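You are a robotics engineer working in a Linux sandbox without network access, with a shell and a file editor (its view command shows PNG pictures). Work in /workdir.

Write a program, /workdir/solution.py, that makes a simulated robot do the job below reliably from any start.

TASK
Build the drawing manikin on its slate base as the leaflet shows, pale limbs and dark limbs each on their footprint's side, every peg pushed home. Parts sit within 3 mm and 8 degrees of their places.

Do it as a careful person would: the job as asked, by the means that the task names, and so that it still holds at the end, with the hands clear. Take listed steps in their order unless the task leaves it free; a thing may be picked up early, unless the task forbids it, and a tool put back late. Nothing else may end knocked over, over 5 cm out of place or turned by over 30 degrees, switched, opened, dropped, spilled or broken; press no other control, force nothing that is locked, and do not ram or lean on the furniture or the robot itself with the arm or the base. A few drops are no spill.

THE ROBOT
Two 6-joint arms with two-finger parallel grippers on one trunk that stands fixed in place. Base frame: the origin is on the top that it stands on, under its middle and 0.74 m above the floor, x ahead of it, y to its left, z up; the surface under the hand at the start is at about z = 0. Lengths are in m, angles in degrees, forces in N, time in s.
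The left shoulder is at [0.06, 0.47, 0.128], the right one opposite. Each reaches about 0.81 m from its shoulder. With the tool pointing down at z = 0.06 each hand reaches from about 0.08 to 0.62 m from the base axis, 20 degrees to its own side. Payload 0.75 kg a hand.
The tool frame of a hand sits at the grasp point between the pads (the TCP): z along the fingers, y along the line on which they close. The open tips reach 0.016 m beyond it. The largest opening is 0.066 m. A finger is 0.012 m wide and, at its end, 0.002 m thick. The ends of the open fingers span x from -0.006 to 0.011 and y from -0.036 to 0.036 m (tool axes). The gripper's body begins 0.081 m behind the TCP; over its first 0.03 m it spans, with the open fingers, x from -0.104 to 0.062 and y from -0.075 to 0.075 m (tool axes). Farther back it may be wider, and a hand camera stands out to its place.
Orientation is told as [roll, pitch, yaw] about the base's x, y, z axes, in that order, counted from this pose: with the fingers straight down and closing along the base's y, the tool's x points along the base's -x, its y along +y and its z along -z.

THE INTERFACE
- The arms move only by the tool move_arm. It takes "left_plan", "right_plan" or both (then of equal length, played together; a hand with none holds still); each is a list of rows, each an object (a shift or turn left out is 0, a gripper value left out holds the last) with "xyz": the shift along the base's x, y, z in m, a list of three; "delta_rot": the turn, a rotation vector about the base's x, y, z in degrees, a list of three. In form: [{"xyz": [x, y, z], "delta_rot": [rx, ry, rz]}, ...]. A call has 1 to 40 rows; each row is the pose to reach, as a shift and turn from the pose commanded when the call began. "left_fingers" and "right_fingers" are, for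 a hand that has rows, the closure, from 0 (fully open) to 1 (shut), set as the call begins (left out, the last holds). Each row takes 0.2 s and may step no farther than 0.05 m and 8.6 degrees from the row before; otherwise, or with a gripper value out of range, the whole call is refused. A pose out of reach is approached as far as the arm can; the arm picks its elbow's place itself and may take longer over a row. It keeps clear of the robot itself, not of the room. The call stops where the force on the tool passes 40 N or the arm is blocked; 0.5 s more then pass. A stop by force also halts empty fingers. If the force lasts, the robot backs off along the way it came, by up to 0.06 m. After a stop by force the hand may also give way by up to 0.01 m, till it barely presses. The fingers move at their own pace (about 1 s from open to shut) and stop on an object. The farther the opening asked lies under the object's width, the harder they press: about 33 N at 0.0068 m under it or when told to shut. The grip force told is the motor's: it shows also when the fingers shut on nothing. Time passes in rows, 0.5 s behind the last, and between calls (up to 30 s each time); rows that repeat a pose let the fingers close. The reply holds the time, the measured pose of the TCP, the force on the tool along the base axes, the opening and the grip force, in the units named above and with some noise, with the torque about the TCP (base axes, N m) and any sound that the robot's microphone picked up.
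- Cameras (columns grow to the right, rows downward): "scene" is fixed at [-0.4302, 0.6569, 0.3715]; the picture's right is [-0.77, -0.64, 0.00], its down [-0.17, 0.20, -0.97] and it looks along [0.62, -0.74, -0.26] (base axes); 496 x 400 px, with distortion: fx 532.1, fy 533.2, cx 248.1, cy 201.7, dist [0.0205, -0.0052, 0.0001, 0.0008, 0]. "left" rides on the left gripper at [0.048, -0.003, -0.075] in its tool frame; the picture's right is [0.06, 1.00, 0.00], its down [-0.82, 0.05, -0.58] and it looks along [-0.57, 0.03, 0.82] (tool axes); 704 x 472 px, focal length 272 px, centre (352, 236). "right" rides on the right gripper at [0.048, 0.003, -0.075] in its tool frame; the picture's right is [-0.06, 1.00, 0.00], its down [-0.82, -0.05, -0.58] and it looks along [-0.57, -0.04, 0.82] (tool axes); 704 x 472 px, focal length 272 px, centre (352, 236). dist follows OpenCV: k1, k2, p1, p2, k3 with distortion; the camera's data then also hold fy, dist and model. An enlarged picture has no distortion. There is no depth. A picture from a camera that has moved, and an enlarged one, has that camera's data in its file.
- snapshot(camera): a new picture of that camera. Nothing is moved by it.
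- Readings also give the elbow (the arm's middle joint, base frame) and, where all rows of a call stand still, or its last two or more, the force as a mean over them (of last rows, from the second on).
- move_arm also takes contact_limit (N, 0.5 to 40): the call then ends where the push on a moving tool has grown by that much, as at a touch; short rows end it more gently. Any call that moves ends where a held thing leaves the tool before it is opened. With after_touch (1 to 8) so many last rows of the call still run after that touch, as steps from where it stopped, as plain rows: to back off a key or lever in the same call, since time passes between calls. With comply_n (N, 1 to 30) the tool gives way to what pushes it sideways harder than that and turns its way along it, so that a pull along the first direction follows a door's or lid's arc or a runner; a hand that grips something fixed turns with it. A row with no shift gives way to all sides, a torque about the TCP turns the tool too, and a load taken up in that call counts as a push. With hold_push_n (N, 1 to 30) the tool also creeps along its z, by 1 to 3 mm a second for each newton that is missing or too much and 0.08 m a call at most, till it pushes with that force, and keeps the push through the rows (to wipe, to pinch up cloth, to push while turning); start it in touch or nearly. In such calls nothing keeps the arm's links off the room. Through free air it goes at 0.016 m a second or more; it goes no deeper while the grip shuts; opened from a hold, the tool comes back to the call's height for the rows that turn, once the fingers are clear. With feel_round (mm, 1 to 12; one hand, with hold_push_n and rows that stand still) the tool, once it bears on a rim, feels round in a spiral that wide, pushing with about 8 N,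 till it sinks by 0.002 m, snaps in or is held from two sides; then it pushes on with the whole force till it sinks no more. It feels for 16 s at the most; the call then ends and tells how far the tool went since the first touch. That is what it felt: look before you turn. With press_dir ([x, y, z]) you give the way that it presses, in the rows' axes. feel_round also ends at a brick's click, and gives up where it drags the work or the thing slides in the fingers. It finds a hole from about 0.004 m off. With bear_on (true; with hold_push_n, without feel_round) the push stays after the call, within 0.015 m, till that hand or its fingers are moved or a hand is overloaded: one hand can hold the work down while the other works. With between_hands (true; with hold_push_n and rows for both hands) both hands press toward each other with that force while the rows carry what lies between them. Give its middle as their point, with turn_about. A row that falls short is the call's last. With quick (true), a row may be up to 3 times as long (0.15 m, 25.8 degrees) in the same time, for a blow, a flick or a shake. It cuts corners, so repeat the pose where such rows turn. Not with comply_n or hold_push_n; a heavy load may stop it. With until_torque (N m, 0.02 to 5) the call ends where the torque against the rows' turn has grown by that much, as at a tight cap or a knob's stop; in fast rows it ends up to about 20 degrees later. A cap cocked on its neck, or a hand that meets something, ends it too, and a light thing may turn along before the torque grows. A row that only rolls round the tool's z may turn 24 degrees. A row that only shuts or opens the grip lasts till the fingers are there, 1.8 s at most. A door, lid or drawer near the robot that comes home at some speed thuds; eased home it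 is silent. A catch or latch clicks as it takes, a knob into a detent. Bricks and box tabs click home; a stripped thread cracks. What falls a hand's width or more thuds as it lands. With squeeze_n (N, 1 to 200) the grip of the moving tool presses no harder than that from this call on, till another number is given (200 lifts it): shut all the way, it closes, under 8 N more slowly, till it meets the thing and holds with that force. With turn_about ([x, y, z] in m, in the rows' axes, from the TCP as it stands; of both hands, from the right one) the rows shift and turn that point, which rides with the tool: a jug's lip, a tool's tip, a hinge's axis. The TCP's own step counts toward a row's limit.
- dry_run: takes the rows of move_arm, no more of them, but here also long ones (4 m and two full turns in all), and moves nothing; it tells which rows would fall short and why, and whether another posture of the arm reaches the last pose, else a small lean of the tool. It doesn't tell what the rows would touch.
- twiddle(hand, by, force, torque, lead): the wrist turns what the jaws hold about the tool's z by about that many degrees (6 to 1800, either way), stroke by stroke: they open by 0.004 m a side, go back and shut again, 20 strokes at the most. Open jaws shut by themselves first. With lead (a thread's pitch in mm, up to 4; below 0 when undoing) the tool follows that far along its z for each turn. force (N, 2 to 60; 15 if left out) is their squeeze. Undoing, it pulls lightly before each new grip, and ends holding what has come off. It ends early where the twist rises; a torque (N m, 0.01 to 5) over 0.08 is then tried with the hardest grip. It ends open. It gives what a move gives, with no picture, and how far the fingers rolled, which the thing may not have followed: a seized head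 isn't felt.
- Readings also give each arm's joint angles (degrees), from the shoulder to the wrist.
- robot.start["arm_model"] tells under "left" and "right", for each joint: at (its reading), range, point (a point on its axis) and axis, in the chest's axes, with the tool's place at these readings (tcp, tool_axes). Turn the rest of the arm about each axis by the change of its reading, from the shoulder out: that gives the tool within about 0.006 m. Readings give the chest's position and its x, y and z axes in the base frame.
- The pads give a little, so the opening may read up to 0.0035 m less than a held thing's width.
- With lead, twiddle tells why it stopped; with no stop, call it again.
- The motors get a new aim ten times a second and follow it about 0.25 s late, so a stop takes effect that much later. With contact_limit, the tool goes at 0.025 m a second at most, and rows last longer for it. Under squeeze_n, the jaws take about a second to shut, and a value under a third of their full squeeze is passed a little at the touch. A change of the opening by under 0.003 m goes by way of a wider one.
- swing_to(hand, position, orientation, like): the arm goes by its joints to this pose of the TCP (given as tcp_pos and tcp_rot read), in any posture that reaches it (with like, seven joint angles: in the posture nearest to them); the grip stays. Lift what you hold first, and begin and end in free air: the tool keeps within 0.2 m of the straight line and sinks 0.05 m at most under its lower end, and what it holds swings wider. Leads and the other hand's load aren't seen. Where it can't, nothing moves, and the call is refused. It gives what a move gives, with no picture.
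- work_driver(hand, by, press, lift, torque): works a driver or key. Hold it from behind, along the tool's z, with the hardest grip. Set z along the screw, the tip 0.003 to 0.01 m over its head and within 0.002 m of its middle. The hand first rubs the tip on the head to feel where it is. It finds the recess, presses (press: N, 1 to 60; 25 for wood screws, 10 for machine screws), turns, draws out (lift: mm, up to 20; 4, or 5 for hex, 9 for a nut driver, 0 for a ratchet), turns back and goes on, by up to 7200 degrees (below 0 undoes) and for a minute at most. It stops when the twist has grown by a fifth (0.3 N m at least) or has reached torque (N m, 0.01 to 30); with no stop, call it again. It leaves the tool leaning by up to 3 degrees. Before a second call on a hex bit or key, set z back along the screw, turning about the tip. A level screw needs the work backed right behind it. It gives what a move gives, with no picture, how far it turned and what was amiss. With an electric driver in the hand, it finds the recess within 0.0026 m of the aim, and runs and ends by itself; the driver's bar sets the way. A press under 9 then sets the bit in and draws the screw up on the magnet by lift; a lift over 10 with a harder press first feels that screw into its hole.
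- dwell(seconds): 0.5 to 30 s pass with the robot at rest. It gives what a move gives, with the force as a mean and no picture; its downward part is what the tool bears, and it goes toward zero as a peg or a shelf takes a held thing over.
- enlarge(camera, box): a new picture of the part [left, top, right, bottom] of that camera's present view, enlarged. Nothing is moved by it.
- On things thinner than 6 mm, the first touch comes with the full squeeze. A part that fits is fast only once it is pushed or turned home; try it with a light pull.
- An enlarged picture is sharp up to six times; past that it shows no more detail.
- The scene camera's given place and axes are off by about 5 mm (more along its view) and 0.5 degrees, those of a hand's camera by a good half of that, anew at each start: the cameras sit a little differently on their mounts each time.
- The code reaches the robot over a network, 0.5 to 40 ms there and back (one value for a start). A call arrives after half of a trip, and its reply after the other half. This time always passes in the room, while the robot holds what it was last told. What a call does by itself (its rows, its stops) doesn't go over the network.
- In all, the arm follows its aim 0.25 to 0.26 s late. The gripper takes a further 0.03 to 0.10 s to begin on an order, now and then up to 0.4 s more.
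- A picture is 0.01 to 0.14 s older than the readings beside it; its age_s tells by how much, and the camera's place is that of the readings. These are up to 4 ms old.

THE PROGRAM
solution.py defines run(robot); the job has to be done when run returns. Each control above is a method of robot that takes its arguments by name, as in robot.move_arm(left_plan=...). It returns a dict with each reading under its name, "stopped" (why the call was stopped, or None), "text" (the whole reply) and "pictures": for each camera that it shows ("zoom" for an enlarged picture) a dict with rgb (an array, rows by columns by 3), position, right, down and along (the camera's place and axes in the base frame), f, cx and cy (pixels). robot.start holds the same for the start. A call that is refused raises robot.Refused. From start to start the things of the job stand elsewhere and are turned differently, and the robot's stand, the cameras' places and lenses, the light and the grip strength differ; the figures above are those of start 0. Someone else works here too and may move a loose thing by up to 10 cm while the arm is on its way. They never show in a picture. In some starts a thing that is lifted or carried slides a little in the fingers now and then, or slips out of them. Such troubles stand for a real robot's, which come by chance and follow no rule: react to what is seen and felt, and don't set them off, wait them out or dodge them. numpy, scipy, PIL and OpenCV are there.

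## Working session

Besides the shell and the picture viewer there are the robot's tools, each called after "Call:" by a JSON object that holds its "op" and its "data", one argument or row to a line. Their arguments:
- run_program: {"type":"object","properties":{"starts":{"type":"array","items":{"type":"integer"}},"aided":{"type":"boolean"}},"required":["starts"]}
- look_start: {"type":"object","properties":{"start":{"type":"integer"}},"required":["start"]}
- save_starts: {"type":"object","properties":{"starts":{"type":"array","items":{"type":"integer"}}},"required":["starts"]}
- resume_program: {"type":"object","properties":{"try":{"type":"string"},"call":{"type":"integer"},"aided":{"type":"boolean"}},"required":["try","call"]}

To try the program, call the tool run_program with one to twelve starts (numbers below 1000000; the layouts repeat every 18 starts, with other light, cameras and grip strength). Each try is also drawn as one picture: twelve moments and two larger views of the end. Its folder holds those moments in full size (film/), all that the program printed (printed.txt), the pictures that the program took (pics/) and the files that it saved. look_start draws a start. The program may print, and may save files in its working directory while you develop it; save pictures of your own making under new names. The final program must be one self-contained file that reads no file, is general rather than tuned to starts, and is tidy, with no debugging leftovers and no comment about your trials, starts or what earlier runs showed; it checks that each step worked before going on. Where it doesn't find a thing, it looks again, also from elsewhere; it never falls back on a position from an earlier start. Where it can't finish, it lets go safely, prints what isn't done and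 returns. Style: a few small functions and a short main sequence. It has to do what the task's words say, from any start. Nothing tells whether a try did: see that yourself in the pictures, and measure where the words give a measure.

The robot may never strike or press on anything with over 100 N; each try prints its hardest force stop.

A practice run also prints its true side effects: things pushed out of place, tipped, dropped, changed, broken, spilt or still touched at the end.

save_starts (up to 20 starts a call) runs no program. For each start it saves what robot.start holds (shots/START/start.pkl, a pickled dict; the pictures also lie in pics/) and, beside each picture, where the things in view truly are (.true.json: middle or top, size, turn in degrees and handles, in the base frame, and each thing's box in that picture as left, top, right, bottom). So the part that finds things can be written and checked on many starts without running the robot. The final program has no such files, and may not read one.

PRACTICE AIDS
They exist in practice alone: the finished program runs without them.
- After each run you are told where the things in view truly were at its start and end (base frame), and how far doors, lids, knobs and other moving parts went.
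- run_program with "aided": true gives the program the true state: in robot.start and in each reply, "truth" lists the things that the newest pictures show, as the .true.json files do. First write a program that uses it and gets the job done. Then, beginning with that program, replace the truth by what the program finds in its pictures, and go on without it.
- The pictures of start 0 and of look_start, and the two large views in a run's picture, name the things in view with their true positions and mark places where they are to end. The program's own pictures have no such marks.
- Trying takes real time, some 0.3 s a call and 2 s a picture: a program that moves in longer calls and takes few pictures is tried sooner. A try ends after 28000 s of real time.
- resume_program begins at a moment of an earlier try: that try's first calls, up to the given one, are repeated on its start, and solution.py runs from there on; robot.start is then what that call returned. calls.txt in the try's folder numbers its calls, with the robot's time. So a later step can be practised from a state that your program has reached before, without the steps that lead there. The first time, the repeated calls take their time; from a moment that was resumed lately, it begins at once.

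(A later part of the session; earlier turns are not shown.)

```bash
cd /workdir && cat src/35* src/40*
```

```text
# ---------------------------------------------------------------- finding things by their wood

WOOD_CODE = {"pale": 1, "dark": 2}
# How free a part that is sought may be in its three shifts and three turns.
ON_A_MAT = np.array([1, 1, 0, 0, 0, 1.0])
UPRIGHT = np.array([1, 1, 0.5, 0, 0, 1])
ANY_WAY = np.ones(6)


def white_of(view):
    """The colour of the table top, which fills most of a view from above."""
    logs = np.log(view.image + 6).reshape(-1, 3)
    logs = logs[view.image.reshape(-1, 3).max(1) < 248]
    return np.median(logs[logs.mean(1) > np.percentile(logs.mean(1), 75)], 0)


def wood_map(view):
    """For each pixel 0, or 1 if it has the colour of pale wood, or 2 if that of dark wood."""
    red, green, blue = np.moveaxis(np.log(view.image + 6) - view.white, 2, 0)
    warmth = red - blue
    sure = (warmth > 0.14) & (red - green > 0.25 * warmth)
    sure &= (green - blue > 0.3 * (red - green) - 0.12) & (view.image[..., 0] > 12)
    sure = cv2.morphologyEx(sure.astype(np.uint8), cv2.MORPH_OPEN, np.ones((3, 3)))
    # Glossy rims mirror what the wood stands on, so they need only be warmer than that.
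    rim = int(view.focal / 110) * 2 + 1
    ground = cv2.erode(cv2.blur(warmth, (5, 5)), np.ones((3 * rim, 3 * rim)))
    wood = sure | (cv2.dilate(sure, np.ones((rim, rim))) & (warmth > ground + 0.2))
    darkness = cv2.blur(sure * (red - green - 0.53 * warmth), (rim, rim))
    return wood * np.where(darkness > 0, 2, 1)


class Blob:
    """A connected patch of wood colour."""

    def __init__(self, contour, tones):
        corner, size = np.reshape(cv2.boundingRect(contour), (2, 2))
        mask = cv2.fillPoly(np.zeros(size[::-1], np.uint8), [contour - corner], 1)
        self.pixels = np.argwhere(mask)[:, ::-1] + corner
        self.area, self.centre = len(self.pixels), self.pixels.mean(0)
        counts = np.bincount(tones[self.pixels[:, 1], self.pixels[:, 0]], minlength=3)
        self.tone = max(WOOD_CODE, key=lambda tone: counts[WOOD_CODE[tone]])


def blobs_in(view, tone, known=()):
    """The patches of pale or dark wood in a view, leaving out the known things."""
    tones = view.wood * ~view.covered(known)
    contours = cv2.findContours((tones > 0).astype(np.uint8), cv2.RETR_EXTERNAL,
                                cv2.CHAIN_APPROX_SIMPLE)[0]
    blobs = [Blob(contour, tones) for contour in contours if cv2.contourArea(contour) > 40]
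    return [blob for blob in blobs if blob.tone == tone and view.direction(blob.centre)[2] < -0.4]


def guess_base(view):
    """Poses of the base at which a pale and a dark patch would be its two footprints."""
    poses = []
    for pale, dark in product(blobs_in(view, "pale"), blobs_in(view, "dark")):
        a, b = (view.on_level(blob.centre, 22 * MM) for blob in (pale, dark))
        if 22 * MM < np.linalg.norm(b - a) < 52 * MM and 0.55 < pale.area / dark.area < 1.8:
            yaw = np.arctan2(*(b - a)[1::-1])
            poses.append(shift(*(a + b)[:2] / 2) @ turn(z=yaw) @ shift(y=10 * MM))
    return poses


def fit_thing(views, pieces, frame, spread, reach, known=(), pivot=None):
    """The pose near frame that suits the views best, and the share of the outline found there.

    The spread holds three shifts in mm and three turns in degrees, in the pivot's frame.
    The farther the camera has come since a view, the less sure is its place in that view.
    """
    if pivot is None:
        pivot = shift(*apply(frame, np.vstack([cloud for cloud, _ in pieces]).mean(0)))
    angles = [np.linalg.norm(change(view.camera, views[-1].camera)[3:]) for view in views[:-1]]
    unsure = (0.2 + 1.5 * np.minimum(angles, 1)) * MM

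    def moved(values):
        return pivot @ nudge(values[:6]) @ inverse(pivot) @ frame

    def scene(values):
        return [(view, view.bodies([(pieces, shift(*slip) @ moved(values)), *known]))
                for view, slip in zip(views, np.r_[values[6:], 0, 0, 0].reshape(-1, 3))]

    values = fit(scene, np.r_[spread * MM_DEG, np.repeat(unsure, 3)], reach=reach)
    return moved(values), support(scene(values), [0])


def surest(findings):
    """From pairs of a finding and the belief in it, the one that is borne out best."""
    return max(findings, key=lambda pair: pair[1], default=(None, 0))


def see_base(view):
    """The pose of the bare base, or None."""
    frame, share = surest(fit_thing([view], BASE_PIECES, guess, (12, 12, 15, 4, 4, 4), 20)
                          for guess in guess_base(view))
    return frame if share > 0.55 else None


class Stencil:
    """The wood in a view, for trying many poses of a part against it at once."""

    def __init__(self, view, part, known):
        self.view, self.part, self.blobs = view, part, blobs_in(view, part.tone, known)
        self.worth = 0.3 * (view.wood > 0)
        for blob in self.blobs:
            away = np.linalg.norm(view.on_level(blob.centre, 0.03) - view.camera[:3, 3])
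            largest = np.prod(np.sort(np.ptp(part.cloud, axis=0))[1:] * view.focal / away)
            x, y = blob.pixels.T
            self.worth[y, x] = np.clip(1.2 * largest / blob.area, 0.3, 1)
        self.fingers = view.covered([])
        solid = (self.worth > 0) | self.fingers
        self.depth = distance_transform_edt(solid) - distance_transform_edt(~solid)

    def seeds(self, random, freedom):
        """Random poses of the part's middle that show in wood which no known thing accounts for."""
        for blob in self.blobs:
            for x, y in random.choice(blob.pixels, int(6 * freedom.sum() ** 2)):
                height = MAT_TOP + self.part.middle[2] * (1 - random.random() * freedom[2])
                if self.depth[y, x] > self.view.focal / 200:
                    spin = turn(*random.normal(size=3) * 2 * freedom[3:])
                    yield shift(*self.view.on_level((x, y), height)) @ spin

    def merits(self, frames):
        """For each pose of its middle: how well the part fills wood, and its share in view."""
        view, beads, frames = self.view, self.part.beads, inverse(self.view.camera) @ frames
        axes, middles = frames[:, :3, :3], frames[:, None, :3, 3]
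        points = (beads[:, :3] - self.part.middle) @ axes.transpose(0, 2, 1) + middles
        pixels = np.round(view.pixels(points)).astype(int)
        x, y = np.moveaxis(np.clip(pixels, 0, view.size - 1), 2, 0)
        framed = (pixels[..., 0] == x) & (pixels[..., 1] == y) & ~self.fingers[y, x]
        room = (self.depth[y, x] * points[..., 2] / view.focal - beads[:, 3]) / (2 * MM)
        sight, size = middles @ axes, self.part.cloud.std(0)
        breadth = np.linalg.norm(sight * size.min() / size, axis=2) / np.linalg.norm(sight, axis=2)
        merit = breadth * self.worth[y, x] * (np.exp(-room**2) + np.exp(np.minimum(room, 0)))
        return ((merit + np.clip(room / 2, -3, 0)) * framed).mean(1), framed.mean(1)


def likely_poses(views, part, known, freedom):
    """A few poses in which a part would account for wood that the known things leave over."""
    random, stencils = np.random.default_rng(0), [Stencil(view, part, known) for view in views]
    frames = np.reshape([seed for s in stencils for seed in s.seeds(random, freedom)], (-1, 4, 4))
    scores, poses = np.full(len(frames), -np.inf), []
    for size in np.geomspace(1, 0.05, int(5 * freedom.sum() ** 2)) if len(frames) else ():
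        stride = size * freedom * (6, 6, 6, 30, 30, 30) * MM_DEG
        steps = stride * random.normal(size=(len(frames), 6))
        tried = frames.copy()
        tried[:, :3, :3] = Rotation.from_rotvec(steps[:, 3:]).as_matrix() @ frames[:, :3, :3]
        tried[:, :3, 3] += steps[:, :3]
        merit, shown = np.sum([stencil.merits(tried) for stencil in stencils], 0)
        new = merit / (shown + 1) - (shown < 0.95)
        frames[new > scores], scores = tried[new > scores], np.maximum(new, scores)
        kept = np.argsort(-scores)[:int(2000 * size)]
        frames, scores = frames[kept], scores[kept]
    for frame in frames[scores > 0.2]:
        beside = [other for other in poses if distance(frame, other @ shift(*part.middle)) < 0.03]
        frame = frame @ shift(*-part.middle)
        if len(beside) < 4 and all(part.apart(frame, other) > 8 * MM for other in beside):
            poses.append(frame)
    return poses[:8]


def agreement(views, part, frame, known):
    """How well a part's silhouettes agree with the patches of wood that they lie on, 0 to 1."""
    shares, weights = [0], [20]
    for view in views:
        free = ~view.covered(known)
        shows = paint(view, silhouettes(view, view.bodies([(part.pieces, frame)])))[..., 0] == 1
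        shows &= free
        patches = cv2.connectedComponents(((view.wood > 0) & free).astype(np.uint8))[1]
        touched = np.isin(patches, np.unique(patches[shows])) & (patches > 0)
        same = shows & (view.wood == WOOD_CODE[part.tone])
        shares.append(same.sum() / max((shows | touched).sum(), 1))
        weights.append(shows.sum())
    return np.average(shares, weights=weights)


def see_part(views, part, known, freedom):
    """The best pose of a part over several views, and how well the pictures bear it out."""
    def refined(guess):
        spread = np.r_[3, 3, 3, 0.3 + 12 * freedom[3:]]
        frame, share = fit_thing(views, part.pieces, guess, spread, int(views[-1].focal / 35))
        return frame, np.sqrt(share * agreement(views, part, frame, known))

    fits = [refined(guess) for guess in likely_poses(views, part, known, freedom)]
    for tip in 18 * DEG * np.array([(1, 0), (-1, 0), (0, 1), (0, -1)]) if freedom[3] else ():
        frame, belief = surest(fits)
        if 0.4 < belief < 0.88:
            middle = shift(*apply(frame, part.middle))
            fits.append(refined(middle @ turn(*tip) @ inverse(middle) @ frame))
    return surest(fits)


def see_fallen(views, part, known):
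    """The same for a part that may stand or lie, on a mat or beside it."""
    standing, lying = (see_part(views, part, known, freedom) for freedom in (UPRIGHT, ANY_WAY))
    return lying if lying[1] > standing[1] + 0.04 and lean_of(lying[0]) > 8 * DEG else standing


# ---------------------------------------------------------------- an arm and its camera

OPEN = 66 * MM
FULL_SQUEEZE = 200
STIFFNESS = np.array([170.0, 170.0, 150.0, 80.0, 80.0, 40.0])  # of the joints, N m per radian
SLACK = np.array([0.1, 0.06, 0.06, 0.15, 0.15, 0.2]) * DEG  # smaller moves are not urged fully
WRIST_STOP = 125.5 * DEG
WIDE_BOX = [132, 0, 572, 295]  # the part of a hand's picture that the fingers leave mostly free


def read_pose(reply, side):
    rotation = Rotation.from_euler("xyz", reply[side + "_tcp_rot"], degrees=True).as_matrix()
    return pose(rotation, reply[side + "_tcp_pos"]) @ turn(y=np.pi)


def camera_pose(picture):
    axes = np.stack([picture["right"], picture["down"], picture["along"]], 1)
    return pose(Rotation.from_matrix(axes).as_matrix(), picture["position"])


def straight(start, end, step=25 * MM, angle=6 * DEG):
    """Poses along a straight line, without its start."""
    six = change(start, end)
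    count = int(max(np.linalg.norm(six[:3]) / step, np.linalg.norm(six[3:]) / angle)) + 1
    return [changed(start, six * (i + 1) / count) for i in range(count)]


def trailing(q, way):
    """By how much joints at these angles stay behind their aim, by the way that they move."""
    out = wrist_radius(q)
    sag = np.array([0, 0.19 - 2.76 * out, -0.5, 0, -0.05, 0])
    friction = np.array([0.17, 1.79 * out, 0.41, 0.22, 0.22, 0.2])
    return (sag + way * friction) * DEG


def zoom_box(lens, points, margin):
    """A box of the picture's own shape that holds these points of the camera's frame."""
    pixels = np.clip(lens.pixels(np.maximum(points, [-9, -9, 10 * MM])), 0, lens.size)
    share = np.clip(((np.ptp(pixels, axis=0) + 2 * margin) / lens.size).max(), 1 / 6, 0.95)
    half = share * lens.size / 2
    middle = np.clip((pixels.min(0) + pixels.max(0)) / 2, half, lens.size - half)
    return [int(round(edge)) for edge in (*(middle - half), *(middle + half))]


class Arm:
    """Moves in true poses: it allows for the offsets of its joints and for how they trail."""

    def __init__(self, robot, side):
        self.robot, self.side = robot, side
        self.offset = self.urge = np.zeros(6)
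        self.snapped = False
        self.adrift = False  # stops and poses near the robot's body change the commanded pose
        self.white = None
        self.note(robot.start)
        self.command = self.goal = self.pose
        self.lens = View(robot.start["pictures"][side])
        self.told_mount = inverse(self.pose) @ camera_pose(robot.start["pictures"][side])
        self.mount = self.told_mount

    def note(self, reply):
        self.joints = joints_for(self.side, read_pose(reply, self.side))
        self.width = reply[self.side + "_width"]
        self.snapped |= "snap" in str(reply.get("heard"))
        self.holds = reply[self.side + "_grip_force"] > 1.5 and self.width > 2.5 * MM
        self.reply = reply #dbg

    @property
    def pose(self):
        return forward(self.side, self.joints + self.offset)

    def aims(self, goals, lead=0):
        """The poses to command so that the hand passes through the goals."""
        behind, commands = self.joints, []
        for goal in goals:
            q = joints_for(self.side, goal) - self.offset
            behind = np.clip(behind, q - SLACK, q + SLACK)
            aim = q + trailing(q, (q - behind) / SLACK) + lead
            aim[4] = min(aim[4], WRIST_STOP)
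            commands.append(forward(self.side, aim))
        return commands

    def swing(self, goal):
        """Goes through free air; afterwards the commanded pose is known for certain."""
        command, = self.aims([goal])
        angles = Rotation.from_matrix((command @ turn(y=np.pi))[:3, :3]).as_euler("xyz", True)
        mirror = -SIDES[self.side]  # the left arm counts its waist and both rolls the other way
        posture = np.degrees(joints_for(self.side, command)) * (mirror, 1, 1, mirror, 1, mirror)
        posture = np.insert(posture, 2, 0)
        for _ in range(3):  # an arm that was stretched out may get stuck on the way
            self.note(self.robot.swing_to(hand=self.side, position=command[:3, 3].tolist(),
                                          orientation=angles.tolist(), like=posture.tolist()))
            self.command, self.goal, self.adrift = command, goal, False
            if distance(goal, self.pose) < 50 * MM:
                return
        raise Trouble(f"the {self.side} arm does not swing to its place")

    def plan(self, commands):
        rows, turned = [], np.zeros(3)
        for command in commands:
            step, short_way = np.split(change(self.command, command), 2)
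            long_way = short_way * (1 - 2 * np.pi / max(np.linalg.norm(short_way), 1e-9))
            turned = min(short_way, long_way, key=lambda way: np.linalg.norm(way - turned))
            rows.append({"xyz": step.tolist(), "delta_rot": np.degrees(turned).tolist()})
        return {self.side + "_plan": rows}

    def reaches(self, goals):
        """Whether the arm can pass through these poses without meeting the robot itself."""
        postures = [joints_for(self.side, goal) - self.offset for goal in goals]
        way_there = np.linspace(self.joints, postures[0], 12)[1:-1]
        reply = self.robot.dry_run(**self.plan([forward(self.side, q + trailing(q, 0))
                                                for q in (*way_there, *postures)]))
        short = re.findall(r"row (\d+)", str(reply.get(f"{self.side} hand would fall short")))
        return all(int(row) <= len(way_there) for row in short)

    def send(self, commands, opening=None, **options):
        if opening is not None:
            options[self.side + "_fingers"] = float(np.clip(1 - opening / OPEN, 0, 1))
        commands = [row for start, end in zip([self.command] + commands, commands)
                    for row in straight(start, end, 48 * MM, 8.3 * DEG)]
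        for first in range(0, len(commands), 40):
            batch = commands[first:first + 40]
            reply = self.robot.move_arm(**self.plan(batch), **options)
            self.note(reply)
            self.command = batch[-1]
            if reply["stopped"] or "out of reach" in reply["text"]:
                self.command, self.goal, self.adrift = read_pose(reply, self.side), self.pose, True
                raise Trouble(reply["stopped"] or f"the {self.side} hand falls short")

    def play(self, goals, opening=None, lead=0):
        """Passes through these poses, one a row; the lead is added to the joints' aims."""
        self.send(self.aims(goals, lead), opening)
        self.goal = goals[-1]

    def go(self, *goals, step=20 * MM, opening=None):
        legs = zip((self.goal,) + goals, goals)
        path = [p for start, end in legs for p in straight(start, end, step)]
        self.play(path + path[-1:], opening)
        self.urge = np.zeros(6)

    def grip(self, opening, squeeze=FULL_SQUEEZE):
        rows = 6 if squeeze == FULL_SQUEEZE else 15
        self.send([self.command] * rows, opening, squeeze_n=squeeze)

    def relax(self):
        """Stops pressing on whatever the hand touches."""
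        self.play([self.pose] * 2)

    def settle(self, tolerance=1.1 * MM):
        """Urges the joints on till the hand is at its goal."""
        for _ in range(6):
            if distance(self.goal, self.pose) < tolerance:
                return
            behind = joints_for(self.side, self.goal) - self.offset - self.joints
            self.urge = np.clip(self.urge + behind / 2, -0.7 * DEG, 0.7 * DEG)
            self.play([self.goal], lead=self.urge)
        if distance(self.goal, self.pose) > 3.5 * MM:
            raise Trouble(f"the {self.side} hand does not get to its place")

    def look(self, points=None, margin=20, box=WIDE_BOX):
        """A picture from the hand, enlarged round these points of the room if there are any."""
        if points is not None:
            box = zoom_box(self.lens, apply(inverse(self.pose @ self.mount), points), margin)
        picture = self.robot.enlarge(camera=self.side, box=box)["pictures"]["zoom"]
        fingers = (finger_pieces(self.width), inverse(self.mount))
        return View(picture, self.pose @ self.mount, [fingers], self.white)
```

```bash
cd /workdir && cat src/60* src/70*
```

```text
# ---------------------------------------------------------------- keeping clear

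def box(x, y, z):
    return MM * np.array([(a, b, c) for a in x for b in y for c in z], float)


def post(x, y, radius, height, lean=0.0):
    levels = np.arange(0, height + 1, 20)
    return loft(levels, radius, x=x + lean * levels, y=y, section=ROUND[::2])


GRIPPER_BODY = [box((-108, 64), (-76, 76), (-125, -81)), box((28, 70), (-24, 24), (-95, -64)),
                box((-45, 45), (-45, 45), (-240, -125))]
# The robot's own pole and shoulders, and the slope beyond which the leaflet may stand.
FIXTURES = np.vstack([post(0, 0, 52, 80), post(0, 0, 28, 500, -0.2),
                      post(60, 470, 98, 40), post(60, 470, 65, 160),
                      post(60, -470, 98, 40), post(60, -470, 65, 160),
                      [(0.325 + 0.55 * z, y, z) for z in np.arange(0, 0.25, 0.03)
                       for y in np.arange(-0.33, 0.3, 0.03)]])
BASE_RIM = np.vstack([box(range(-65, 66, 5), (-55, 55), (22,)),
                      box((-65, 65), range(-50, 51, 5), (22,))])
OVER_PARTS = 0.118  # things are carried above this height


def scatter(pieces):
    """Points on and in the pieces of a shape, to stand for it as an obstacle."""
    random, points = np.random.default_rng(0), []
    for cloud, _ in pieces:
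        count = int(np.ptp(cloud, axis=0).sum() / (2 * MM))
        ends = cloud[random.integers(len(cloud), size=(2, count))]
        points += [ends[0], ends[0] + random.random((count, 1)) * (ends[1] - ends[0])]
    return np.vstack(points)


class Solid:
    """Convex pieces that ride on the tool, each wrapped in a few planes."""

    NORMALS = np.array([n / np.linalg.norm(n) for n in box(*[(-1, 0, 1)] * 3) if n.any()])

    def __init__(self, clouds):
        self.corners = np.vstack(clouds)
        self.pieces = []
        for cloud in clouds:
            normals = self.NORMALS
            if len(cloud) < 8:
                normals = np.vstack([normals, ConvexHull(cloud).equations[:, :3]])
            self.pieces.append((normals.T, (cloud @ normals.T).max(0)))

    def clearance(self, tool, points, far=30 * MM):
        local = apply(inverse(tool), points)
        low, high = self.corners.min(0) - far, self.corners.max(0) + far
        local = local[((local > low) & (local < high)).all(1)]
        return min((local @ normals - bounds).max(1).min(initial=far)
                   for normals, bounds in self.pieces)

    def lowest(self, tool):
        return (self.corners @ tool[2, :3]).min() + tool[2, 3]


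def hand_solid(opening, load=()):
    return Solid(GRIPPER_BODY + [cloud for cloud, _ in finger_pieces(opening)] + list(load))


def strain(q):
    """How awkward a posture is; infinite if it is beyond the arm."""
    room = np.minimum(q - JOINT_RANGE[0], JOINT_RANGE[1] - q) / DEG
    if room.min() < 0 or wrist_radius(q) < 0.06:
        return np.inf
    tight = np.append(1 - room / 20, 2 - wrist_radius(q) / 0.06)
    rolled = (q[3] / (40 * DEG)) ** 2 + (q[5] / (120 * DEG)) ** 2
    return 3 * (np.maximum(tight, 0) ** 2).sum() + rolled


def joint_path(side, postures):
    """Poses of the tool, a row apart, as the joints pass evenly through some postures."""
    for a, b in zip(postures, postures[1:]):
        rates = np.array([jacobian(side, q) @ (b - a) for q in (a, (a + b) / 2, b)])
        count = int((np.linalg.norm(rates.reshape(3, 2, 3), axis=2) / (30 * MM, 7 * DEG)).max()) + 1
        yield from (forward(side, q) for q in np.linspace(a, b, count + 1)[1:])


def forearm_clear(side, q, obstacles):
    """Whether the forearm keeps away from what stands taller than the robot's shoulders."""
    local = apply(inverse(elbow(side, q)), obstacles[obstacles[:, 2] > 0.165])
    local[:, 0] -= np.clip(local[:, 0], 0, FOREARM)
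    return np.linalg.norm(local, axis=1).min() > 55 * MM


def route(side, start, goal, solid, obstacles):
    """A path through free air, as direct as can be found."""
    at_ends = min(solid.clearance(end, obstacles) for end in (start, goal)) - 2 * MM
    floor = min(OVER_PARTS, solid.lowest(start), solid.lowest(goal)) - 4 * MM
    a, b = joints_for(side, start), joints_for(side, goal)
    random = np.random.default_rng(0)

    def is_free(tool, margin):
        return (solid.lowest(tool) > floor and solid.clearance(tool, obstacles) > margin
                and forearm_clear(side, joints_for(side, tool), obstacles))

    for margin, spread in product((22 * MM, 10 * MM), np.linspace(0, 0.8, 600)):
        detour = spread * random.normal(size=(2, 6)) * (1, 1, 1, 0, 0.5, 0)
        vias = np.linspace(a, b, 4)[1:3] + detour
        if all(strain(q) < np.inf for q in vias) and all(
                is_free(tool, min(margin, at_ends)) for tool in joint_path(side, [a, *vias, b])):
            dbg('route',spread,min(margin, at_ends)*1000,floor*1000)
            return list(joint_path(side, [a, *vias, b]))
    raise Trouble(f"the {side} arm finds no free way")


def pass_cost(side, tools, solid, obstacles, roomy=18 * MM):
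    """How awkward and how tight it is to pass through some poses."""
    postures = [joints_for(side, tool) for tool in tools]
    cost = max(strain(q) for q in postures)
    if cost == np.inf or not all(forearm_clear(side, q, obstacles) for q in postures):
        return np.inf
    path = [tools[0]] + [p for a, b in zip(tools, tools[1:]) for p in straight(a, b)]
    clearance = min(solid.clearance(tool, obstacles, roomy) for tool in path)
    return np.inf if clearance < roomy - 15 * MM else cost + 6 * (1 - clearance / roomy) ** 2


def cheapest_first(options):
    """From pairs of a cost and an option, the options that can be had at all."""
    return [option for cost, option in sorted(options, key=lambda pair: pair[0]) if cost < np.inf]


# ---------------------------------------------------------------- choosing a grip

ACROSS_Y = [turn(z=angle) for angle in (0, np.pi)]
ACROSS_X = [turn(z=angle) for angle in (np.pi / 2, -np.pi / 2)]
BY_THE_EDGES = [turn(z=angle * DEG) @ way for angle in range(-8, 9, 4) for way in ACROSS_X]
ROUND_Z = [turn(z=angle * DEG) for angle in range(0, 360, 10)]
ROUND_X = [turn(x=angle * DEG) @ way for angle in range(0, 360, 5) for way in ACROSS_Y]
# Where each kind can be held: the point, its width there and how far the finger tips pass the
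# point, all in mm, and the ways in which they can close. Parts are fitted by their first hold.
Hold = namedtuple("Hold", "z width bite ways x", defaults=(ROUND_Z, 0))
HOLDS = {
    "foot": [Hold(20.5, 17, 4.5), Hold(32, 6, 3)],
    "shin": [Hold(43, 22, 10), Hold(26, 20, 4), Hold(67.5, 18.5, 4)],
    "thigh": [Hold(45, 27.5, 10), Hold(27, 26, 4), Hold(70.5, 22, 4)],
    "pelvis": [Hold(14, 35.5, 7, ACROSS_Y), Hold(41, 31, 6)],
    "chest": [Hold(36, 38, 8, ACROSS_Y), Hold(49, 56.5, 6, ACROSS_X), Hold(68, 6, 4)],
    "neck": [Hold(10, 18, 4), Hold(25, 6, 3)],
    "head": [Hold(28, 32, 8)],
    "upper arm": [Hold(9.5, 24, 4.5, ACROSS_Y), Hold(9, 18, 3, ROUND_X, x=25),
                  Hold(23, 6, 3, ACROSS_X, x=54)],
    "forearm": [Hold(16, 17.5, 8), Hold(30, 15.5, 4), Hold(51, 15, 4)],
    "hand": [Hold(16, 13, 5, ACROSS_Y), Hold(20, 26.5, 3, BY_THE_EDGES, x=2.4)],
}
LEAST_BITE = 2.5
FINGER_TIP = MM * np.array([3.5, 0, 16.3])


class Grip:
    """A way to hold a part: which arm, and how the part then sits in its tool's frame."""

    def __init__(self, arm, part, hold, way, tilt, bite, seating=np.eye(4)):
        x, z, width = hold.x * MM, hold.z * MM, hold.width * MM
        self.arm, self.part, self.seating = arm, part, seating
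        self.pinch = shift(*FINGER_TIP) @ shift(z=-bite * MM)
        self.held = self.pinch @ inverse(shift(x, 0, z) @ way @ turn(y=np.pi - tilt))
        self.width, self.opening = width, min(OPEN, width + (9 if bite < 4 else 16) * MM)
        # Held by its edges, a flat part twists out of a hard grip.
        self.squeeze = 4 if hold.ways is BY_THE_EDGES else FULL_SQUEEZE

    def load(self):
        return [apply(self.held, cloud) for cloud in self.part.coarse]

    def closed_on(self, frame):
        """Notes how a part that was in this pose sits between the shut fingers."""
        point = apply(inverse(self.held), self.pinch[:3, 3])
        held = inverse(self.arm.pose) @ frame
        self.held = shift(y=-apply(held, point)[1]) @ held

    def height_over(self, seat):
        return change(seat, self.arm.pose @ self.held)[2]

    def taking(self, lies=None):
        """The tool's poses at the loose part, just off its pin, and over all other parts."""
        lies = self.part.pose if lies is None else lies
        at = lies @ inverse(self.held)
        lean = np.clip(np.pi - lean_of(at) - 15 * DEG, 0, 40 * DEG)
        outward = -at[:2, 2] / max(np.linalg.norm(at[:2, 2]), 1e-6)
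        rise = max(OVER_PARTS - 16 * MM - apply(lies, self.part.cloud)[:, 2].min(), 0.02)
        off = shift(z=16 * MM) @ at
        return at, off, shift(*outward * np.tan(lean) * rise, rise) @ off

    def repeats(self, lies):
        """How often the part has been tried already with the hand standing much like this."""
        at = lies @ inverse(self.held)
        return sum((np.abs(change(tried, at)) < 12 * MM_DEG).all() for tried in self.part.taken_at)

    def placing(self, seat):
        """The tool's poses with the part home, just over its peg, and standing off."""
        at = seat @ self.seating @ inverse(self.held)
        over = shift(z=self.part.peg_length + 10 * MM) @ at
        aside = shift(0, 25 * MM * SIDES[self.arm.side], -25 * MM)
        return at, over, shift(z=15 * MM) @ over @ aside


def fitting_grips(arm, part, seat, obstacles):
    """Cost, way, tilt and the part's turn for each grip that can hold it at its seat."""
    hold = HOLDS[part.kind][0]
    beside_seat = obstacles[np.linalg.norm(obstacles - seat[:3, 3], axis=1) > 35 * MM]
    liked = (10 if part.kind == "foot" else 28) * DEG
    hand = hand_solid(Grip(arm, part, hold, np.eye(4), 0, hold.bite).opening)
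    for way, tilt in product(hold.ways[:1 if part.round else None], np.arange(0, 75, 5) * DEG):
        grips = [Grip(arm, part, hold, way, tilt, hold.bite, twist) for twist in part.alike()]
        costs = [pass_cost(arm.side, grip.placing(seat), hand, beside_seat) for grip in grips]
        if min(costs) < np.inf:
            cost = 2 * min(costs) + ((tilt - liked) / (15 * DEG)) ** 2
            yield cost, way, tilt, grips[np.argmin(costs)].seating


def grips_for(arm, part, lies, seat, obstacles):
    """The grips with which an arm can both take a standing part and fit it, the easiest first."""
    hold, options = HOLDS[part.kind][0], []
    for cost, way, tilt, seating in fitting_grips(arm, part, seat, obstacles):
        for bite in (hold.bite, LEAST_BITE):
            grips = [Grip(arm, part, hold, twist @ way, tilt, bite, seating @ twist.T)
                     for twist in part.alike()]
            hand, laden = (hand_solid(grips[0].opening, load) for load in ((), grips[0].load()))
            for grip in grips if hand.lowest(grips[0].taking(lies)[0]) > lies[2, 3] + MM else ():
                about_face = not part.round and grip.seating[0, 0] < 0
                dislike = 5 * about_face + 8 * (bite < hold.bite) + 5 * grip.repeats(lies)
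                taking = pass_cost(arm.side, grip.taking(lies), laden, obstacles)
                options.append((cost + taking + dislike, grip))
    dbg('costs',np.sort([c for c,g in options])[:4])
    return cheapest_first(options)


def resting(grip, frame):
    """The held part at height zero: as upright as the hand allows if that helps, else as it lay."""
    hand, part = hand_solid(grip.opening), grip.part
    upward = Rotation.align_vectors([0, 0, 1], frame[:3, 2])[0].as_rotvec()
    for share in np.linspace(1, 0, 25):
        turned = turn(*share * upward) @ pose(frame[:3, :3])
        sole = apply(turned, part.cloud)[:, 2].min()
        lowest = hand.lowest(turned @ inverse(grip.held)) - MM
        helps = part.stands(turned) or part.kind == "upper arm"
        if helps and sole - lowest < 8 * MM * part.steady:
            break
    return shift(z=-min(sole, lowest)) @ turned


def righting_cost(grip, lies):
    """Low for a firm grip that can set the part down upright, from above."""
    rest = resting(grip, lies)
    drop = apply(rest, grip.part.cloud)[:, 2].min()
    return (lean_of(rest) / (2 * DEG) + drop / MM + 8 * (rest @ inverse(grip.held))[2, 2]
            + 40 * MM / grip.width + 12 * grip.repeats(lies))


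def righting_grips(arm, part, lies, obstacles):
    """The grips for a part that lies any way; those that stand it up best come first."""
    ground, options = apply(lies, part.cloud)[:, 2].min(), []
    own = apply(lies, np.vstack([part.cloud, scatter(part.pieces)]))
    holds = HOLDS[part.kind][:1 if part.stands(lies) else None]
    for hold, bite in ((hold, bite) for hold in holds for bite in {hold.bite, 4, LEAST_BITE}):
        sample = Grip(arm, part, hold, np.eye(4), 0, bite)
        hands = [hand_solid(sample.opening), hand_solid(sample.width + 3 * MM)]
        for way, tilt in product(hold.ways, np.arange(-178, 180, 4) * DEG):
            slant = abs((lies @ way)[2, 1])
            if slant > (0.65 if hold.ways is ROUND_X else 0.25):
                continue
            grip = Grip(arm, part, hold, way, tilt, bite)
            at = lies @ inverse(grip.held)
            if hands[0].lowest(at) > ground and all(hand.clearance(at, own) > 0 for hand in hands):
                cost = pass_cost(arm.side, grip.taking(lies), hands[0], obstacles, 16 * MM)
                if cost < np.inf:
                    cost += righting_cost(grip, lies) + 10 * slant**2 + 10 / bite
                    options.append((cost, grip))
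    return cheapest_first(options)


# ---------------------------------------------------------------- the figure so far

class Figure:
    """The base and the parts that are mounted on it, each with its play on its peg."""

    def __init__(self, parts, base, play=()):
        self.parts, self.base, self.play = parts, base, dict(play)

    def mounted(self):
        return [part for part in self.parts if part.mounted]

    def seat(self, part):
        """The pose in which a part sits squarely on its carrier."""
        if part.carrier is None:
            return self.base @ part.place
        return self.pose(part.carrier) @ inverse(part.carrier.place) @ part.place

    def pose(self, part):
        return self.seat(part) @ nudge(self.play[part]) if part in self.play else self.seat(part)

    def things(self):
        parts = [(part.pieces, self.pose(part)) for part in self.mounted()]
        return [(BASE_PIECES, self.base), *parts]

    def sights(self, views):
        things = self.things()
        return [(view, view.bodies(things)) for view in views]

    def shows(self, views, part, if_hidden=0):
        """How well the views bear out a mounted part, or the base if the part is None."""
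        return support(self.sights(views), [([None] + self.mounted()).index(part)], if_hidden)

    def fitted(self, views, part, doubt=4.0, tipping=0.4):
        """The figure as the views show it, sought within some mm of doubt round a part's place."""
        spreads = {other: np.array(PLAY.get(other.kind, (0.2,) * 6)) for other in self.mounted()
                   if other.kind in PLAY or other is part}
        for other, spread in spreads.items():
            spread[2] = 2.5 if other is part else spread[2]
            spread[4] = tipping if other.kind == "pelvis" else spread[4]
        spread = np.ravel(np.array([(doubt,) * 3 + (0.3, 0.3, 0.5), *spreads.values()]) * MM_DEG)
        spread = np.append(spread, [0.5 * MM] * 3)  # for the camera's place in the earlier views

        def varied(values, view=views[-1]):
            values = np.pad(values, (0, len(spread) - len(values)))
            first, *others = values[:-3].reshape(-1, 6)
            base = self.base @ part.place @ nudge(first) @ inverse(part.place)
            slip = values[-3:] * (view is not views[-1])
            return Figure(self.parts, shift(*slip) @ base, zip(spreads, others))

        def scene(values):
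            return [sight for view in views for sight in varied(values, view).sights([view])]

        rough = fit(scene, spread[:12], reach=60, blurs=(4,))
        return varied(fit(scene, spread, np.pad(rough, (0, len(spread) - len(rough)))))

    def refound(self, view):
        """The figure with its base where a wide view shows it, also if it was pushed aside."""
        pieces = [(apply(inverse(self.base) @ frame, cloud), tone)
                  for pieces, frame in self.things()[:5] for cloud, tone in pieces]
        steps = product(np.linspace(-0.1, 0.1, 7), np.linspace(-0.1, 0.1, 7), (0, -0.3, 0.3))
        findings = []
        for x, y, yaw in sorted(steps, key=lambda step: np.square(step) @ (1, 1, 0.04)):
            guess = shift(x, y) @ levelled(self.base, 0) @ turn(z=yaw)
            base = fit_thing([view], pieces, guess, (12, 12, 2, 0.3, 0.3, 6), 40)[0]
            findings.append((base, Figure(self.parts, base).shows([view], None)))
            if findings[-1][1] > 0.55:
                break
        base, share = surest(findings)
        if share < 0.4:
            raise Trouble("the base is not in sight")
        return Figure(self.parts, base)


# ---------------------------------------------------------------- what is where

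# Points of an arm's own side to look at (x, y), each with the tool's tilt in degrees.
NEAR_VIEWS = [(0.08, 0.3, -20), (0.15, 0.15, -5), (0.16, 0.25, -5), (0.19, 0.32, -18)]
FAR_VIEWS = [(0.03, 0.14, -5), (0.12, 0.03, 20), (0.28, 0.04, 15), (0.3, 0.18, 0), (0.4, 0.32, 0),
             (0.28, 0.42, -10), (0.45, 0.52, 0), (0.22, 0.6, -10)]
PINNED_KINDS = ("shin", "thigh", "neck", "head", "forearm", "hand")  # the mats have pins for them


class Bench:
    """The arms and what they have seen of the figure and the loose parts."""

    def __init__(self, robot):
        self.arms = [Arm(robot, side) for side in SIDES]
        self.parts = kit()
        self.figure = None
        self.grip = None  # of the hand that is at work

    def arms_for(self, frame):
        """Both arms, first the one on whose side of the base a frame lies."""
        return sorted(self.arms, key=lambda arm: (self.figure.base - frame)[1, 3] * SIDES[arm.side])

    def undone(self):
        return [part for part in self.parts if not part.home]

    def things(self, but=None):
        loose = [(part.pieces, part.pose) for part in self.parts if part.pose is not None]
        return [thing for thing in self.figure.things() + loose
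                if but is None or thing[0] is not but.pieces]

    def obstacles(self, but=None):
        pins = [apply(part.first_pose, loft([0, 8], 3, section=SQUARE)) for part in self.parts
                if part.kind in PINNED_KINDS and part.first_pose is not None
                and (part.pose is None or part.apart(part.pose, part.first_pose) > 12 * MM)]
        things = [apply(frame, scatter(pieces)) for pieces, frame in self.things(but)]
        return np.vstack([FIXTURES, apply(self.figure.base, BASE_RIM), *pins, *things])

    def move(self, arm, goal, load=(), opening=None):
        path = route(arm.side, arm.goal, goal, hand_solid(OPEN, load), self.obstacles())
        arm.play(path + [goal], opening)
        if arm.adrift:
            arm.swing(goal)

    def park(self, arm):
        if np.abs(change(arm.goal, rest_pose(arm.side))).max() > 0.01:
            self.move(arm, rest_pose(arm.side))

    def travel(self, arm, goal, load=(), opening=None):
        """Takes a hand through free air to a pose, once the other hand is out of the way."""
        self.park(next(other for other in self.arms if other is not arm))
        self.move(arm, goal, load, opening)

    def face(self, arm, point, away, swerves, tilt):
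        """Takes a hand to where it sees a point, about from one of the wanted sides (degrees)."""
        hand, obstacles, options = hand_solid(OPEN), self.obstacles(), []
        for swerve, aside, lean in product(swerves, range(-45, 46, 15), range(-20, 41, 10)):
            tool = vantage(arm.side, point, (swerve + aside) * DEG, (tilt + lean) * DEG, away)
            if hand.lowest(tool) > OVER_PARTS:
                cost = pass_cost(arm.side, [tool], hand, obstacles, 45 * MM)
                options.append((cost + (aside / 10) ** 2 + (lean / 10) ** 2, tool))
        for tool in cheapest_first(options)[:1]:
            self.travel(arm, tool, opening=OPEN)
            return True
        return False

    def survey(self, arms, places):
        """Looks over the arms' own sides of the table and notes the parts that stand there."""
        views = {arm: [arm.look() for x, y, tilt in places
                       if self.face(arm, np.array([x, y * SIDES[arm.side], 0.02]), 0.3, [0], tilt)]
                 for arm in arms}
        for part in self.parts if places is NEAR_VIEWS else ():
            if part.pose is not None and self.arms_for(part.pose)[0] in arms:
                part.pose = None
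        largest_first = sorted(self.parts, key=lambda part: -part.volume)
        for least, part in product((0.75, 0.6), largest_first):
            if part.pose is None and not part.mounted:
                frame, belief = surest(see_part(views[arm], part, self.things(), ON_A_MAT)
                                       for arm in arms)
                if belief > least:
                    dbg('seen',part.name,belief,chk(None,part,frame))
                    part.note(frame)
        return views

    def examine(self, part, frame):
        """Looks closely, from several sides, at what may be a part, and notes how it lies."""
        arm = self.arms_for(frame)[0]
        around = apply(frame, part.middle) + box(*[(-45, 45)] * 2, (0,))
        views = [arm.look(around) for swerve, tilt in ((-70, 20), (0, -15), (70, 20))
                 if self.face(arm, around.mean(0), 0.24, [swerve], tilt)]
        frame, belief = see_fallen(views, part, self.things(but=part))
        if frame is not None: dbg('examined',part.name,belief,lean_of(frame)/DEG,chk(arm,part,frame))
        part.pose = None
        if belief > 0.6:
            part.note(frame)

    def search(self, part):
        """Looks for a part, standing or fallen, first on the mats and then all round."""
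        side = self.figure.base @ part.place if part.first_pose is None else part.first_pose
        for places, arm in product((NEAR_VIEWS, FAR_VIEWS), self.arms_for(side)):
            views = self.survey([arm], places)[arm]
            frame, belief = see_fallen(views, part, self.things(but=part))
            if frame is not None: dbg('fallen',part.name,belief,lean_of(frame)/DEG,chk(arm,part,frame))
            if belief > 0.45:
                self.examine(part, frame)
            if part.pose is not None:
                return
        raise Trouble(f"the {part.name} is nowhere to be seen")

    def free_spots(self, arm, part):
        """Points of an arm's mat, between the parts' first places, the freest first."""
        obstacles, spots = self.obstacles(but=part)[:, :2], []
        stood = [other.first_pose[:2, 3] for other in self.parts
                 if other.first_pose is not None and self.arms_for(other.first_pose)[0] is arm]
        between = [(2 * a + b) / 3 for a, b in product(stood, stood)]
        between.sort(key=lambda spot: -np.linalg.norm(obstacles - spot, axis=1).min())
        for spot in between:
            if all(np.linalg.norm(spot - other) > 25 * MM for other in spots):
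                spots.append(spot)
        return spots
```

```bash
cd /workdir && cat dev/q.sh; cat dev/hook.py; grep -n -A14 "===== pale hand" runs/044_140*/dbg.txt | cut -c1-200 | head -40
```

```text
#!/bin/bash
# short digest of a batch
cd /workdir; for r in runs/$1_*; do echo "${r#runs/} miss $(grep -c MISSED $r/dbg.txt) reseat $(grep -c RESEAT $r/dbg.txt) puts $(grep -c '\] put' $r/dbg.txt) headsnap $(awk '/===== /{p=0} /===== head/{p=1} p&&/snap/{n++} END{print n+0}' $r/dbg.txt) $(grep -o 'real.*' $r/dbg.txt)"; done

# ======== dev hook
import pickle as _pk, time as _tm, traceback as _tb
_LOG=[];_TXT=[];_OV=[]
np.set_printoptions(precision=2,suppress=True,linewidth=200)
def dbg(*a): _TXT.append('[%d] '%len(_LOG)+' '.join(('%.2f'%x if isinstance(x,(float,np.floating)) else str(x)) for x in a))
U6=np.r_[[1000]*3,[1/DEG]*3]
def overlay(view,bodies):
    im=(255*(np.clip(view.image,0,255)/255.)**0.8).astype('u1');o=Outline(view,bodies);b=o.match(1.2)[1]
    for p,w in zip(view.pixels(o.points),b): cv2.circle(im,(int(round(p[0])),int(round(p[1]))),1,(0,255,0) if w>0.35 else (255,0,0),-1)
    return im[:,:,::-1].copy()
_fit=fit
def fit(scene,spread,*a,**k):
    x=_fit(scene,spread,*a,**k)
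    if _OVER[0]:
        for i,(v,b) in enumerate(scene(x)[-2:]): _OV.append((len(_LOG),cv2.imencode('.jpg',overlay(v,b),[1,80])[1]))
    return x
_OVER=[True]
_TR={}
def _true(name,pieces):
    t=_TR.get(name)
    if t is None: return None
    V=np.vstack([c for c,_ in pieces]);mid=(V.min(0)+V.max(0))/2;T=turn(z=t['yaw']*DEG);T[:3,3]=np.array(t['centre'])-T[:3,:3]@mid;return T,t['tilt']
def _nm(p): return ('%s manikin %s'%(p.tone,p.kind)) if p.place[0,3] else 'manikin '+p.kind
def chk(arm,p,frame):
    t=_true(_nm(p),p.pieces)
    if t is not None and t[1]>8:
        V=np.vstack([c for c,_ in p.pieces]);return 'vs truth mid %s tilt %s'%(np.round((apply(frame,(V.min(0)+V.max(0))/2)-_TR[_nm(p)]['centre'])*1e3,1),t[1])
    return '' if t is None else 'vs truth %s tilt %s'%(np.round(change(t[0],frame)*U6,1),t[1])
def final(arm,p):
    t=_true(_nm(p),p.pieces);b=_true('manikin base',BASE_PIECES)
    return '' if t is None or b is None else 'TRUE %s tilt %s'%(np.round(change(p.place,inverse(b[0])@t[0])*U6,1)[[0,1,2,5]],t[1])
def plays(f): return ' '.join('%s(%.1f,%.1f,%.1f,%.1f)'%(p.tone[0]+p.kind[0],*(v*U6)[2:]) for p,v in f.play.items())
def trunk():
    t=_TR.get('manikin chest');return 'tilt %d'%t['tilt'] if t and t['centre'][2]>.2 else ''
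def ending(robot,bench):
    robot.snapshot(camera='scene');return '; '.join(p.name+' '+final(None,p)[5:] for p in bench.parts[6:])
def _seen(truth):
    for t in truth or []:
        o=_TR.get(t['name'])
        if o and 'centre' in t and t['centre'][2]<.07 and o['centre'][2]<.07 and np.hypot(*np.subtract(t['centre'],o['centre'])[:2])>.004: dbg('MOVED',t['name'],np.round(np.array(o['centre'])*1e3).astype(int),np.round(np.array(t['centre'])*1e3).astype(int),o.get('yaw'),t.get('yaw'),t.get('tilt'))
        _TR[t['name']]=t
class _Proxy:
    def __init__(s,r): s._r=r;s.start=r.start;s.Refused=r.Refused;_seen(r.start.get('truth'))
    def __getattr__(s,name):
        def call(**kw):
            t=_tm.time()
            try: r=getattr(s._r,name)(**kw)
            except s.Refused as e:
                _LOG.append(dict(name=name,kw=kw,refused=str(e)));dbg('REFUSED',name,e);raise
            d={k:v for k,v in r.items() if k!='pictures'}
            d['pics']={k:{a:b for a,b in v.items() if a!='rgb'} for k,v in r.get('pictures',{}).items()}
            _LOG.append(dict(name=name,kw=kw,reply=d,real=_tm.time()-t))
            _seen(r.get('truth'))
            odd={k:v for k,v in d.items() if v and k not in('text','t','truth','pics','taken') and not k.startswith(('left_','right_','chest','left joints','right joints')) and name not in('enlarge','dry_run')}
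            if odd: dbg('NOTE',name,odd)
            return r
        return call
_STATES={}
_FIELDS=('offset','white','command','goal','mount','adrift')
def keep(bench):
    _STATES[len(_LOG)+_BASE[0]]=_pk.dumps(dict(arms=[{k:getattr(a,k) for k in _FIELDS} for a in bench.arms],parts=[{k:getattr(p,k) for k in('pose','home','first_pose','mounted','snapped')} for p in bench.parts],base=bench.figure.base,truth=_TR,
        start=_START[0]));return len(_LOG)+_BASE[0]
_BASE=[0];_START=[None]
def _slim(s): return dict({k:v for k,v in s.items() if k.startswith(('left_','right_'))},pictures={k:{a:b for a,b in v.items() if a!='rgb'} for k,v in s['pictures'].items()})
def _resume(proxy):
    global calibrate
    import base64
    S=_pk.loads(base64.b64decode(_RESUME[1]));_BASE[0]=_RESUME[0];now=proxy.start;_TR.update(S['truth'])
    proxy.start=S['start']
    for p in proxy.start['pictures'].values(): p['rgb']=np.zeros((472,704,3),'u1')
    init=Bench.__init__
    def restore(self,robot):
        init(self,robot);self.figure=Figure(self.parts,S['base'])
        for a,d in zip(self.arms,S['arms']): vars(a).update(d);a.note(now)
        for p,d in zip(self.parts,S['parts']): vars(p).update(d)
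    Bench.__init__=restore
_FIRST=[True]
def resumed():
    r=_FIRST[0] and '_RESUME' in globals();_FIRST[0]=False;return r
_run=run
def run(robot):
    t=_tm.time()
    try:
        proxy=_Proxy(robot)
        if '_RESUME' in globals(): _resume(proxy)
        _START[0]=_slim(proxy.start);_run(proxy)
    except Exception: dbg(_tb.format_exc());print(_tb.format_exc()[-600:])
    finally:
        dbg('real',_tm.time()-t,'cpu',_tm.process_time())
        _pk.dump(dict(start=robot.start,log=_LOG),open('log.pkl','wb'));_pk.dump(_STATES,open('states.pkl','wb'));_pk.dump(_OV,open('ov.pkl','wb'));open('dbg.txt','w').write('\n'.join(_TXT)+'\n')grep: runs/044_140*/dbg.txt: No such file or directory
```

```bash
cd /workdir && ls -d runs/044* ; df -h . | tail -1; for s in 140 142; do grep -A26 "===== pale hand" runs/044_*$s/dbg.txt | grep -v -E "route|down" | cut -c1-150 | head -24; echo; done; cat dev/rep3.py; cat /tmp/t.py
```

```text
runs/044_start133
runs/044_start134
runs/044_start135
runs/044_start136
runs/044_start137
runs/044_start138
runs/044_start139
runs/044_start140
runs/044_start141
runs/044_start142
runs/044_start143
runs/044_start144
/dev/vda        252G   14G   69G  17% /
[594] ===== pale hand 594
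[594] costs [1.49 2.92 3.12 9.35]
[596] grip left 25.00 [-94.3  -22.74 156.72   2.92  21.09  -4.87] [-87.2   -5.62  69.01  10.43  92.73 -21.26]
[599] locate [ 2.81 -4.62 -1.64  0.04 -0.08 -0.03] 0.84 0.98 
[602] locate [-0.91 -0.72 -0.32 -0.01 -0.02 -0.76] 0.81 0.98 
[604] grasp err [-0.01  0.74  0.47  0.05  0.16  0.01]
[605] width 12.20 13.00
[609] held [-0.53 -0.06 -0.14 -0.01 -0.57  0.  ] 0.86
[609] figure [ 1.87  0.87 -0.28 -0.79 -0.38  0.52] 0.79 pp(0.0,0.0,0.0,0.2) pu(0.0,-0.0,0.7,0.1) du(-0.0,-0.1,0.1,-0.3) pf(-0.0,-0.0,-0.2,0.0) df(-0.0
[611] held [ 5.29  0.14  1.66  1.68  3.25 -1.52] 0.76
[611] figure [-0.07  0.35  0.1   0.03 -0.07 -0.07] 0.82 pp(0.0,0.1,0.1,0.1) pu(-0.0,-0.0,0.7,0.1) du(-0.0,-0.1,0.1,-0.0) pf(-0.1,-0.0,-0.2,0.0) df(-0.
[616] sunk 0.77 4.90 0.86 
[622] sunk 0.85 -1.92 0.66 
[623] NOTE move_arm {'heard': 'thud'}
[629] check [-1.64 -1.92 -0.17  0.15 -1.14  1.43] 0.75 0.01  pp(0.0,0.2,0.1,0.8) pu(0.1,0.0,1.0,-0.2) du(0.1,-0.2,0.2,0.2) pf(0.0,-0.0,-0.2,0.0) df(-0
--
[633] ===== pale hand 633
[641] fallen pale hand 0.85 97.63 
[647] examined pale hand 0.82 97.82 
[658] grip left 102.00 [-64.63  14.09 112.57  -4.92  55.19 -81.82] [-107.13   22.92   77.26   98.37  126.91   86.21]
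[660] locate [-0.88  0.82  0.19 -0.44 -1.51 -0.66] 0.83 0.97 
[663] locate [-0.44 -0.56  0.12  0.78 -0.11 -0.02] 0.76 0.94 
[666] grasp err [-0.44 -0.71  0.57 -0.04 -0.15 -0.25]
[667] width 25.70 26.50

[1025] ===== pale hand 1025
[1025] costs [ 3.06  3.3  10.95 11.11]
[1027] grip left 25.00 [-84.13 -10.47 146.24  -5.7   19.37   9.62] [-86.52   3.61  57.39   9.98  94.95 -20.34]
[1030] locate [ 1.94 -2.86 -1.4   0.03 -0.05  0.1 ] 0.80 0.98 
[1033] locate [-0.5  -1.09 -0.46 -0.01  0.08  0.96] 0.76 0.98 
[1034] grasp err [-0.31 -0.43 -0.57 -0.12 -0.16  0.3 ]
[1035] width 12.10 13.00
[1039] held [ 0.03 -0.15  0.07  0.16 -0.88  0.08] 0.77
[1039] figure [ 0.88  0.88 -0.6  -0.82 -0.44  0.23] 0.84 pp(0.0,0.0,0.1,0.2) pu(-0.0,0.0,0.8,-0.0) du(-0.0,-0.1,0.2,0.2) pf(-0.0,-0.0,-0.3,-0.0) df(-0
[1041] held [ 0.    0.01  0.    0.01 -0.   -0.01] 0.23
[1041] TROUBLE the pale hand does not show in the hand
[1043] put left 0.00 [-61.62   2.77 130.67  13.18  23.48 -24.11] [253.3  150.65   9.  ]
--
[1072] ===== pale hand 1072
[1072] costs [2.47 2.47 5.06 8.62]
[1074] grip left 30.00 [-65.03   1.75 134.29  36.18  19.48 -54.7 ] [-87.57  -0.53  64.82  12.23  87.39 -21.25]
[1076] locate [ 0.61  0.32 -0.29 -0.03  0.03 -0.99] 0.81 0.98 
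[1079] locate [ 0.64 -1.13 -1.27  0.02 -0.02 -0.32] 0.81 0.97 
[1080] grasp err [-0.24 -0.95  0.14 -0.16 -0.23  0.02]
[1081] width 12.10 13.00
[1085] held [-0.37 -0.07 -0.04  0.07 -0.19 -0.04] 0.76
[1085] figure [-0.59  0.66 -0.89 -0.8  -0.34  0.95] 0.84 pp(0.0,-0.0,0.1,0.5) pu(-0.0,0.0,0.7,0.2) du(-0.0,-0.1,0.1,0.4) pf(-0.0,-0.1,-0.3,-0.0) df(-0
[1087] held [-0.09  0.03  0.09 -0.23 -0.26  0.17] 0.71
[1087] figure [ 0.19 -0.25  0.62 -0.02 -0.02  0.03] 0.80 pp(0.0,-0.1,0.1,0.4) pu(-0.0,-0.0,0.8,0.2) du(-0.0,-0.1,0.2,0.2) pf(-0.0,-0.1,-0.3,-0.0) df(-

exec(open('/workdir/dev/replay.py').read().replace("D['start']['truth']","D['start'].get('truth',[])"))
def setups(prefixes,kinds):
  for g in segments(prefixes,kinds):
    p=g['p'];C=g['C'];n1,n2=C['figure'][:2]
    a,b=C['locate'];S=g['S'];fig=Figure(g['parts'],levelled(S['base'],0));others=fig.things()+[(x.pieces,x.pose) for x in g['parts'] if x.pose is not None and x is not p]
    yaw=.01 if p.round else 1
    fr=fit_thing([g['view'](a)],p.pieces,p.pose,(5,5,2.5,.2,.2,5*yaw),60,others)[0]
    fr=fit_thing([g['view'](a),g['view'](b)],p.pieces,fr,(2,2,2.5,.2,.2,2*yaw),20,others)[0]
    class A: pass
    arm=A();arm.side=g['side'];arm.pose=g['tool'](C['width'][0]);arm.mount=g['mount']
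    hold=HOLDS[p.kind][0];grip=Grip(arm,p,hold,np.eye(4),0,hold[3]);grip.held=inverse(arm.pose)@fr
    grip.held=shift(y=-apply(grip.held,[hold[0]*MM,0,hold[1]*MM])[1])@grip.held
    yield g,fig,grip
exec(open('/workdir/dev/rep3.py').read())
for g,fig,grip in setups(sys.argv[1],sys.argv[2].split(',')):
    p=g['p'];arm=grip.arm;v1,v2=[g['view'](n) for n in g['C']['figure'][:2]]
    try:
        arm.pose=v1.tool;v1.riders.append((p.pieces,inverse(arm.mount)@grip.held));f1=fig.fitted([v1],p);see_held(grip,v1,f1.things());h1=grip.held
        arm.pose=v2.tool;v2.riders.append((p.pieces,inverse(arm.mount)@grip.held));f2=f1.fitted([v1,v2],p)
        T=[]
        for v,f in ((v1,f1),(v2,f2)):
            b=v.bodies(f.things());o=Outline(v,b);w=o.weight*(o.body==len(b)-1);T+=[w@o.match(1.2)[1],w.sum()]
        try: see_held(grip,v2,f2.things())
        except Trouble: pass
    except Trouble: continue
    print(json.dumps([g['r'][-12:],p.name,T,error(g,f2.seat(p),h1).tolist(),error(g,f2.seat(p),grip.held).tolist()]),flush=True)
```

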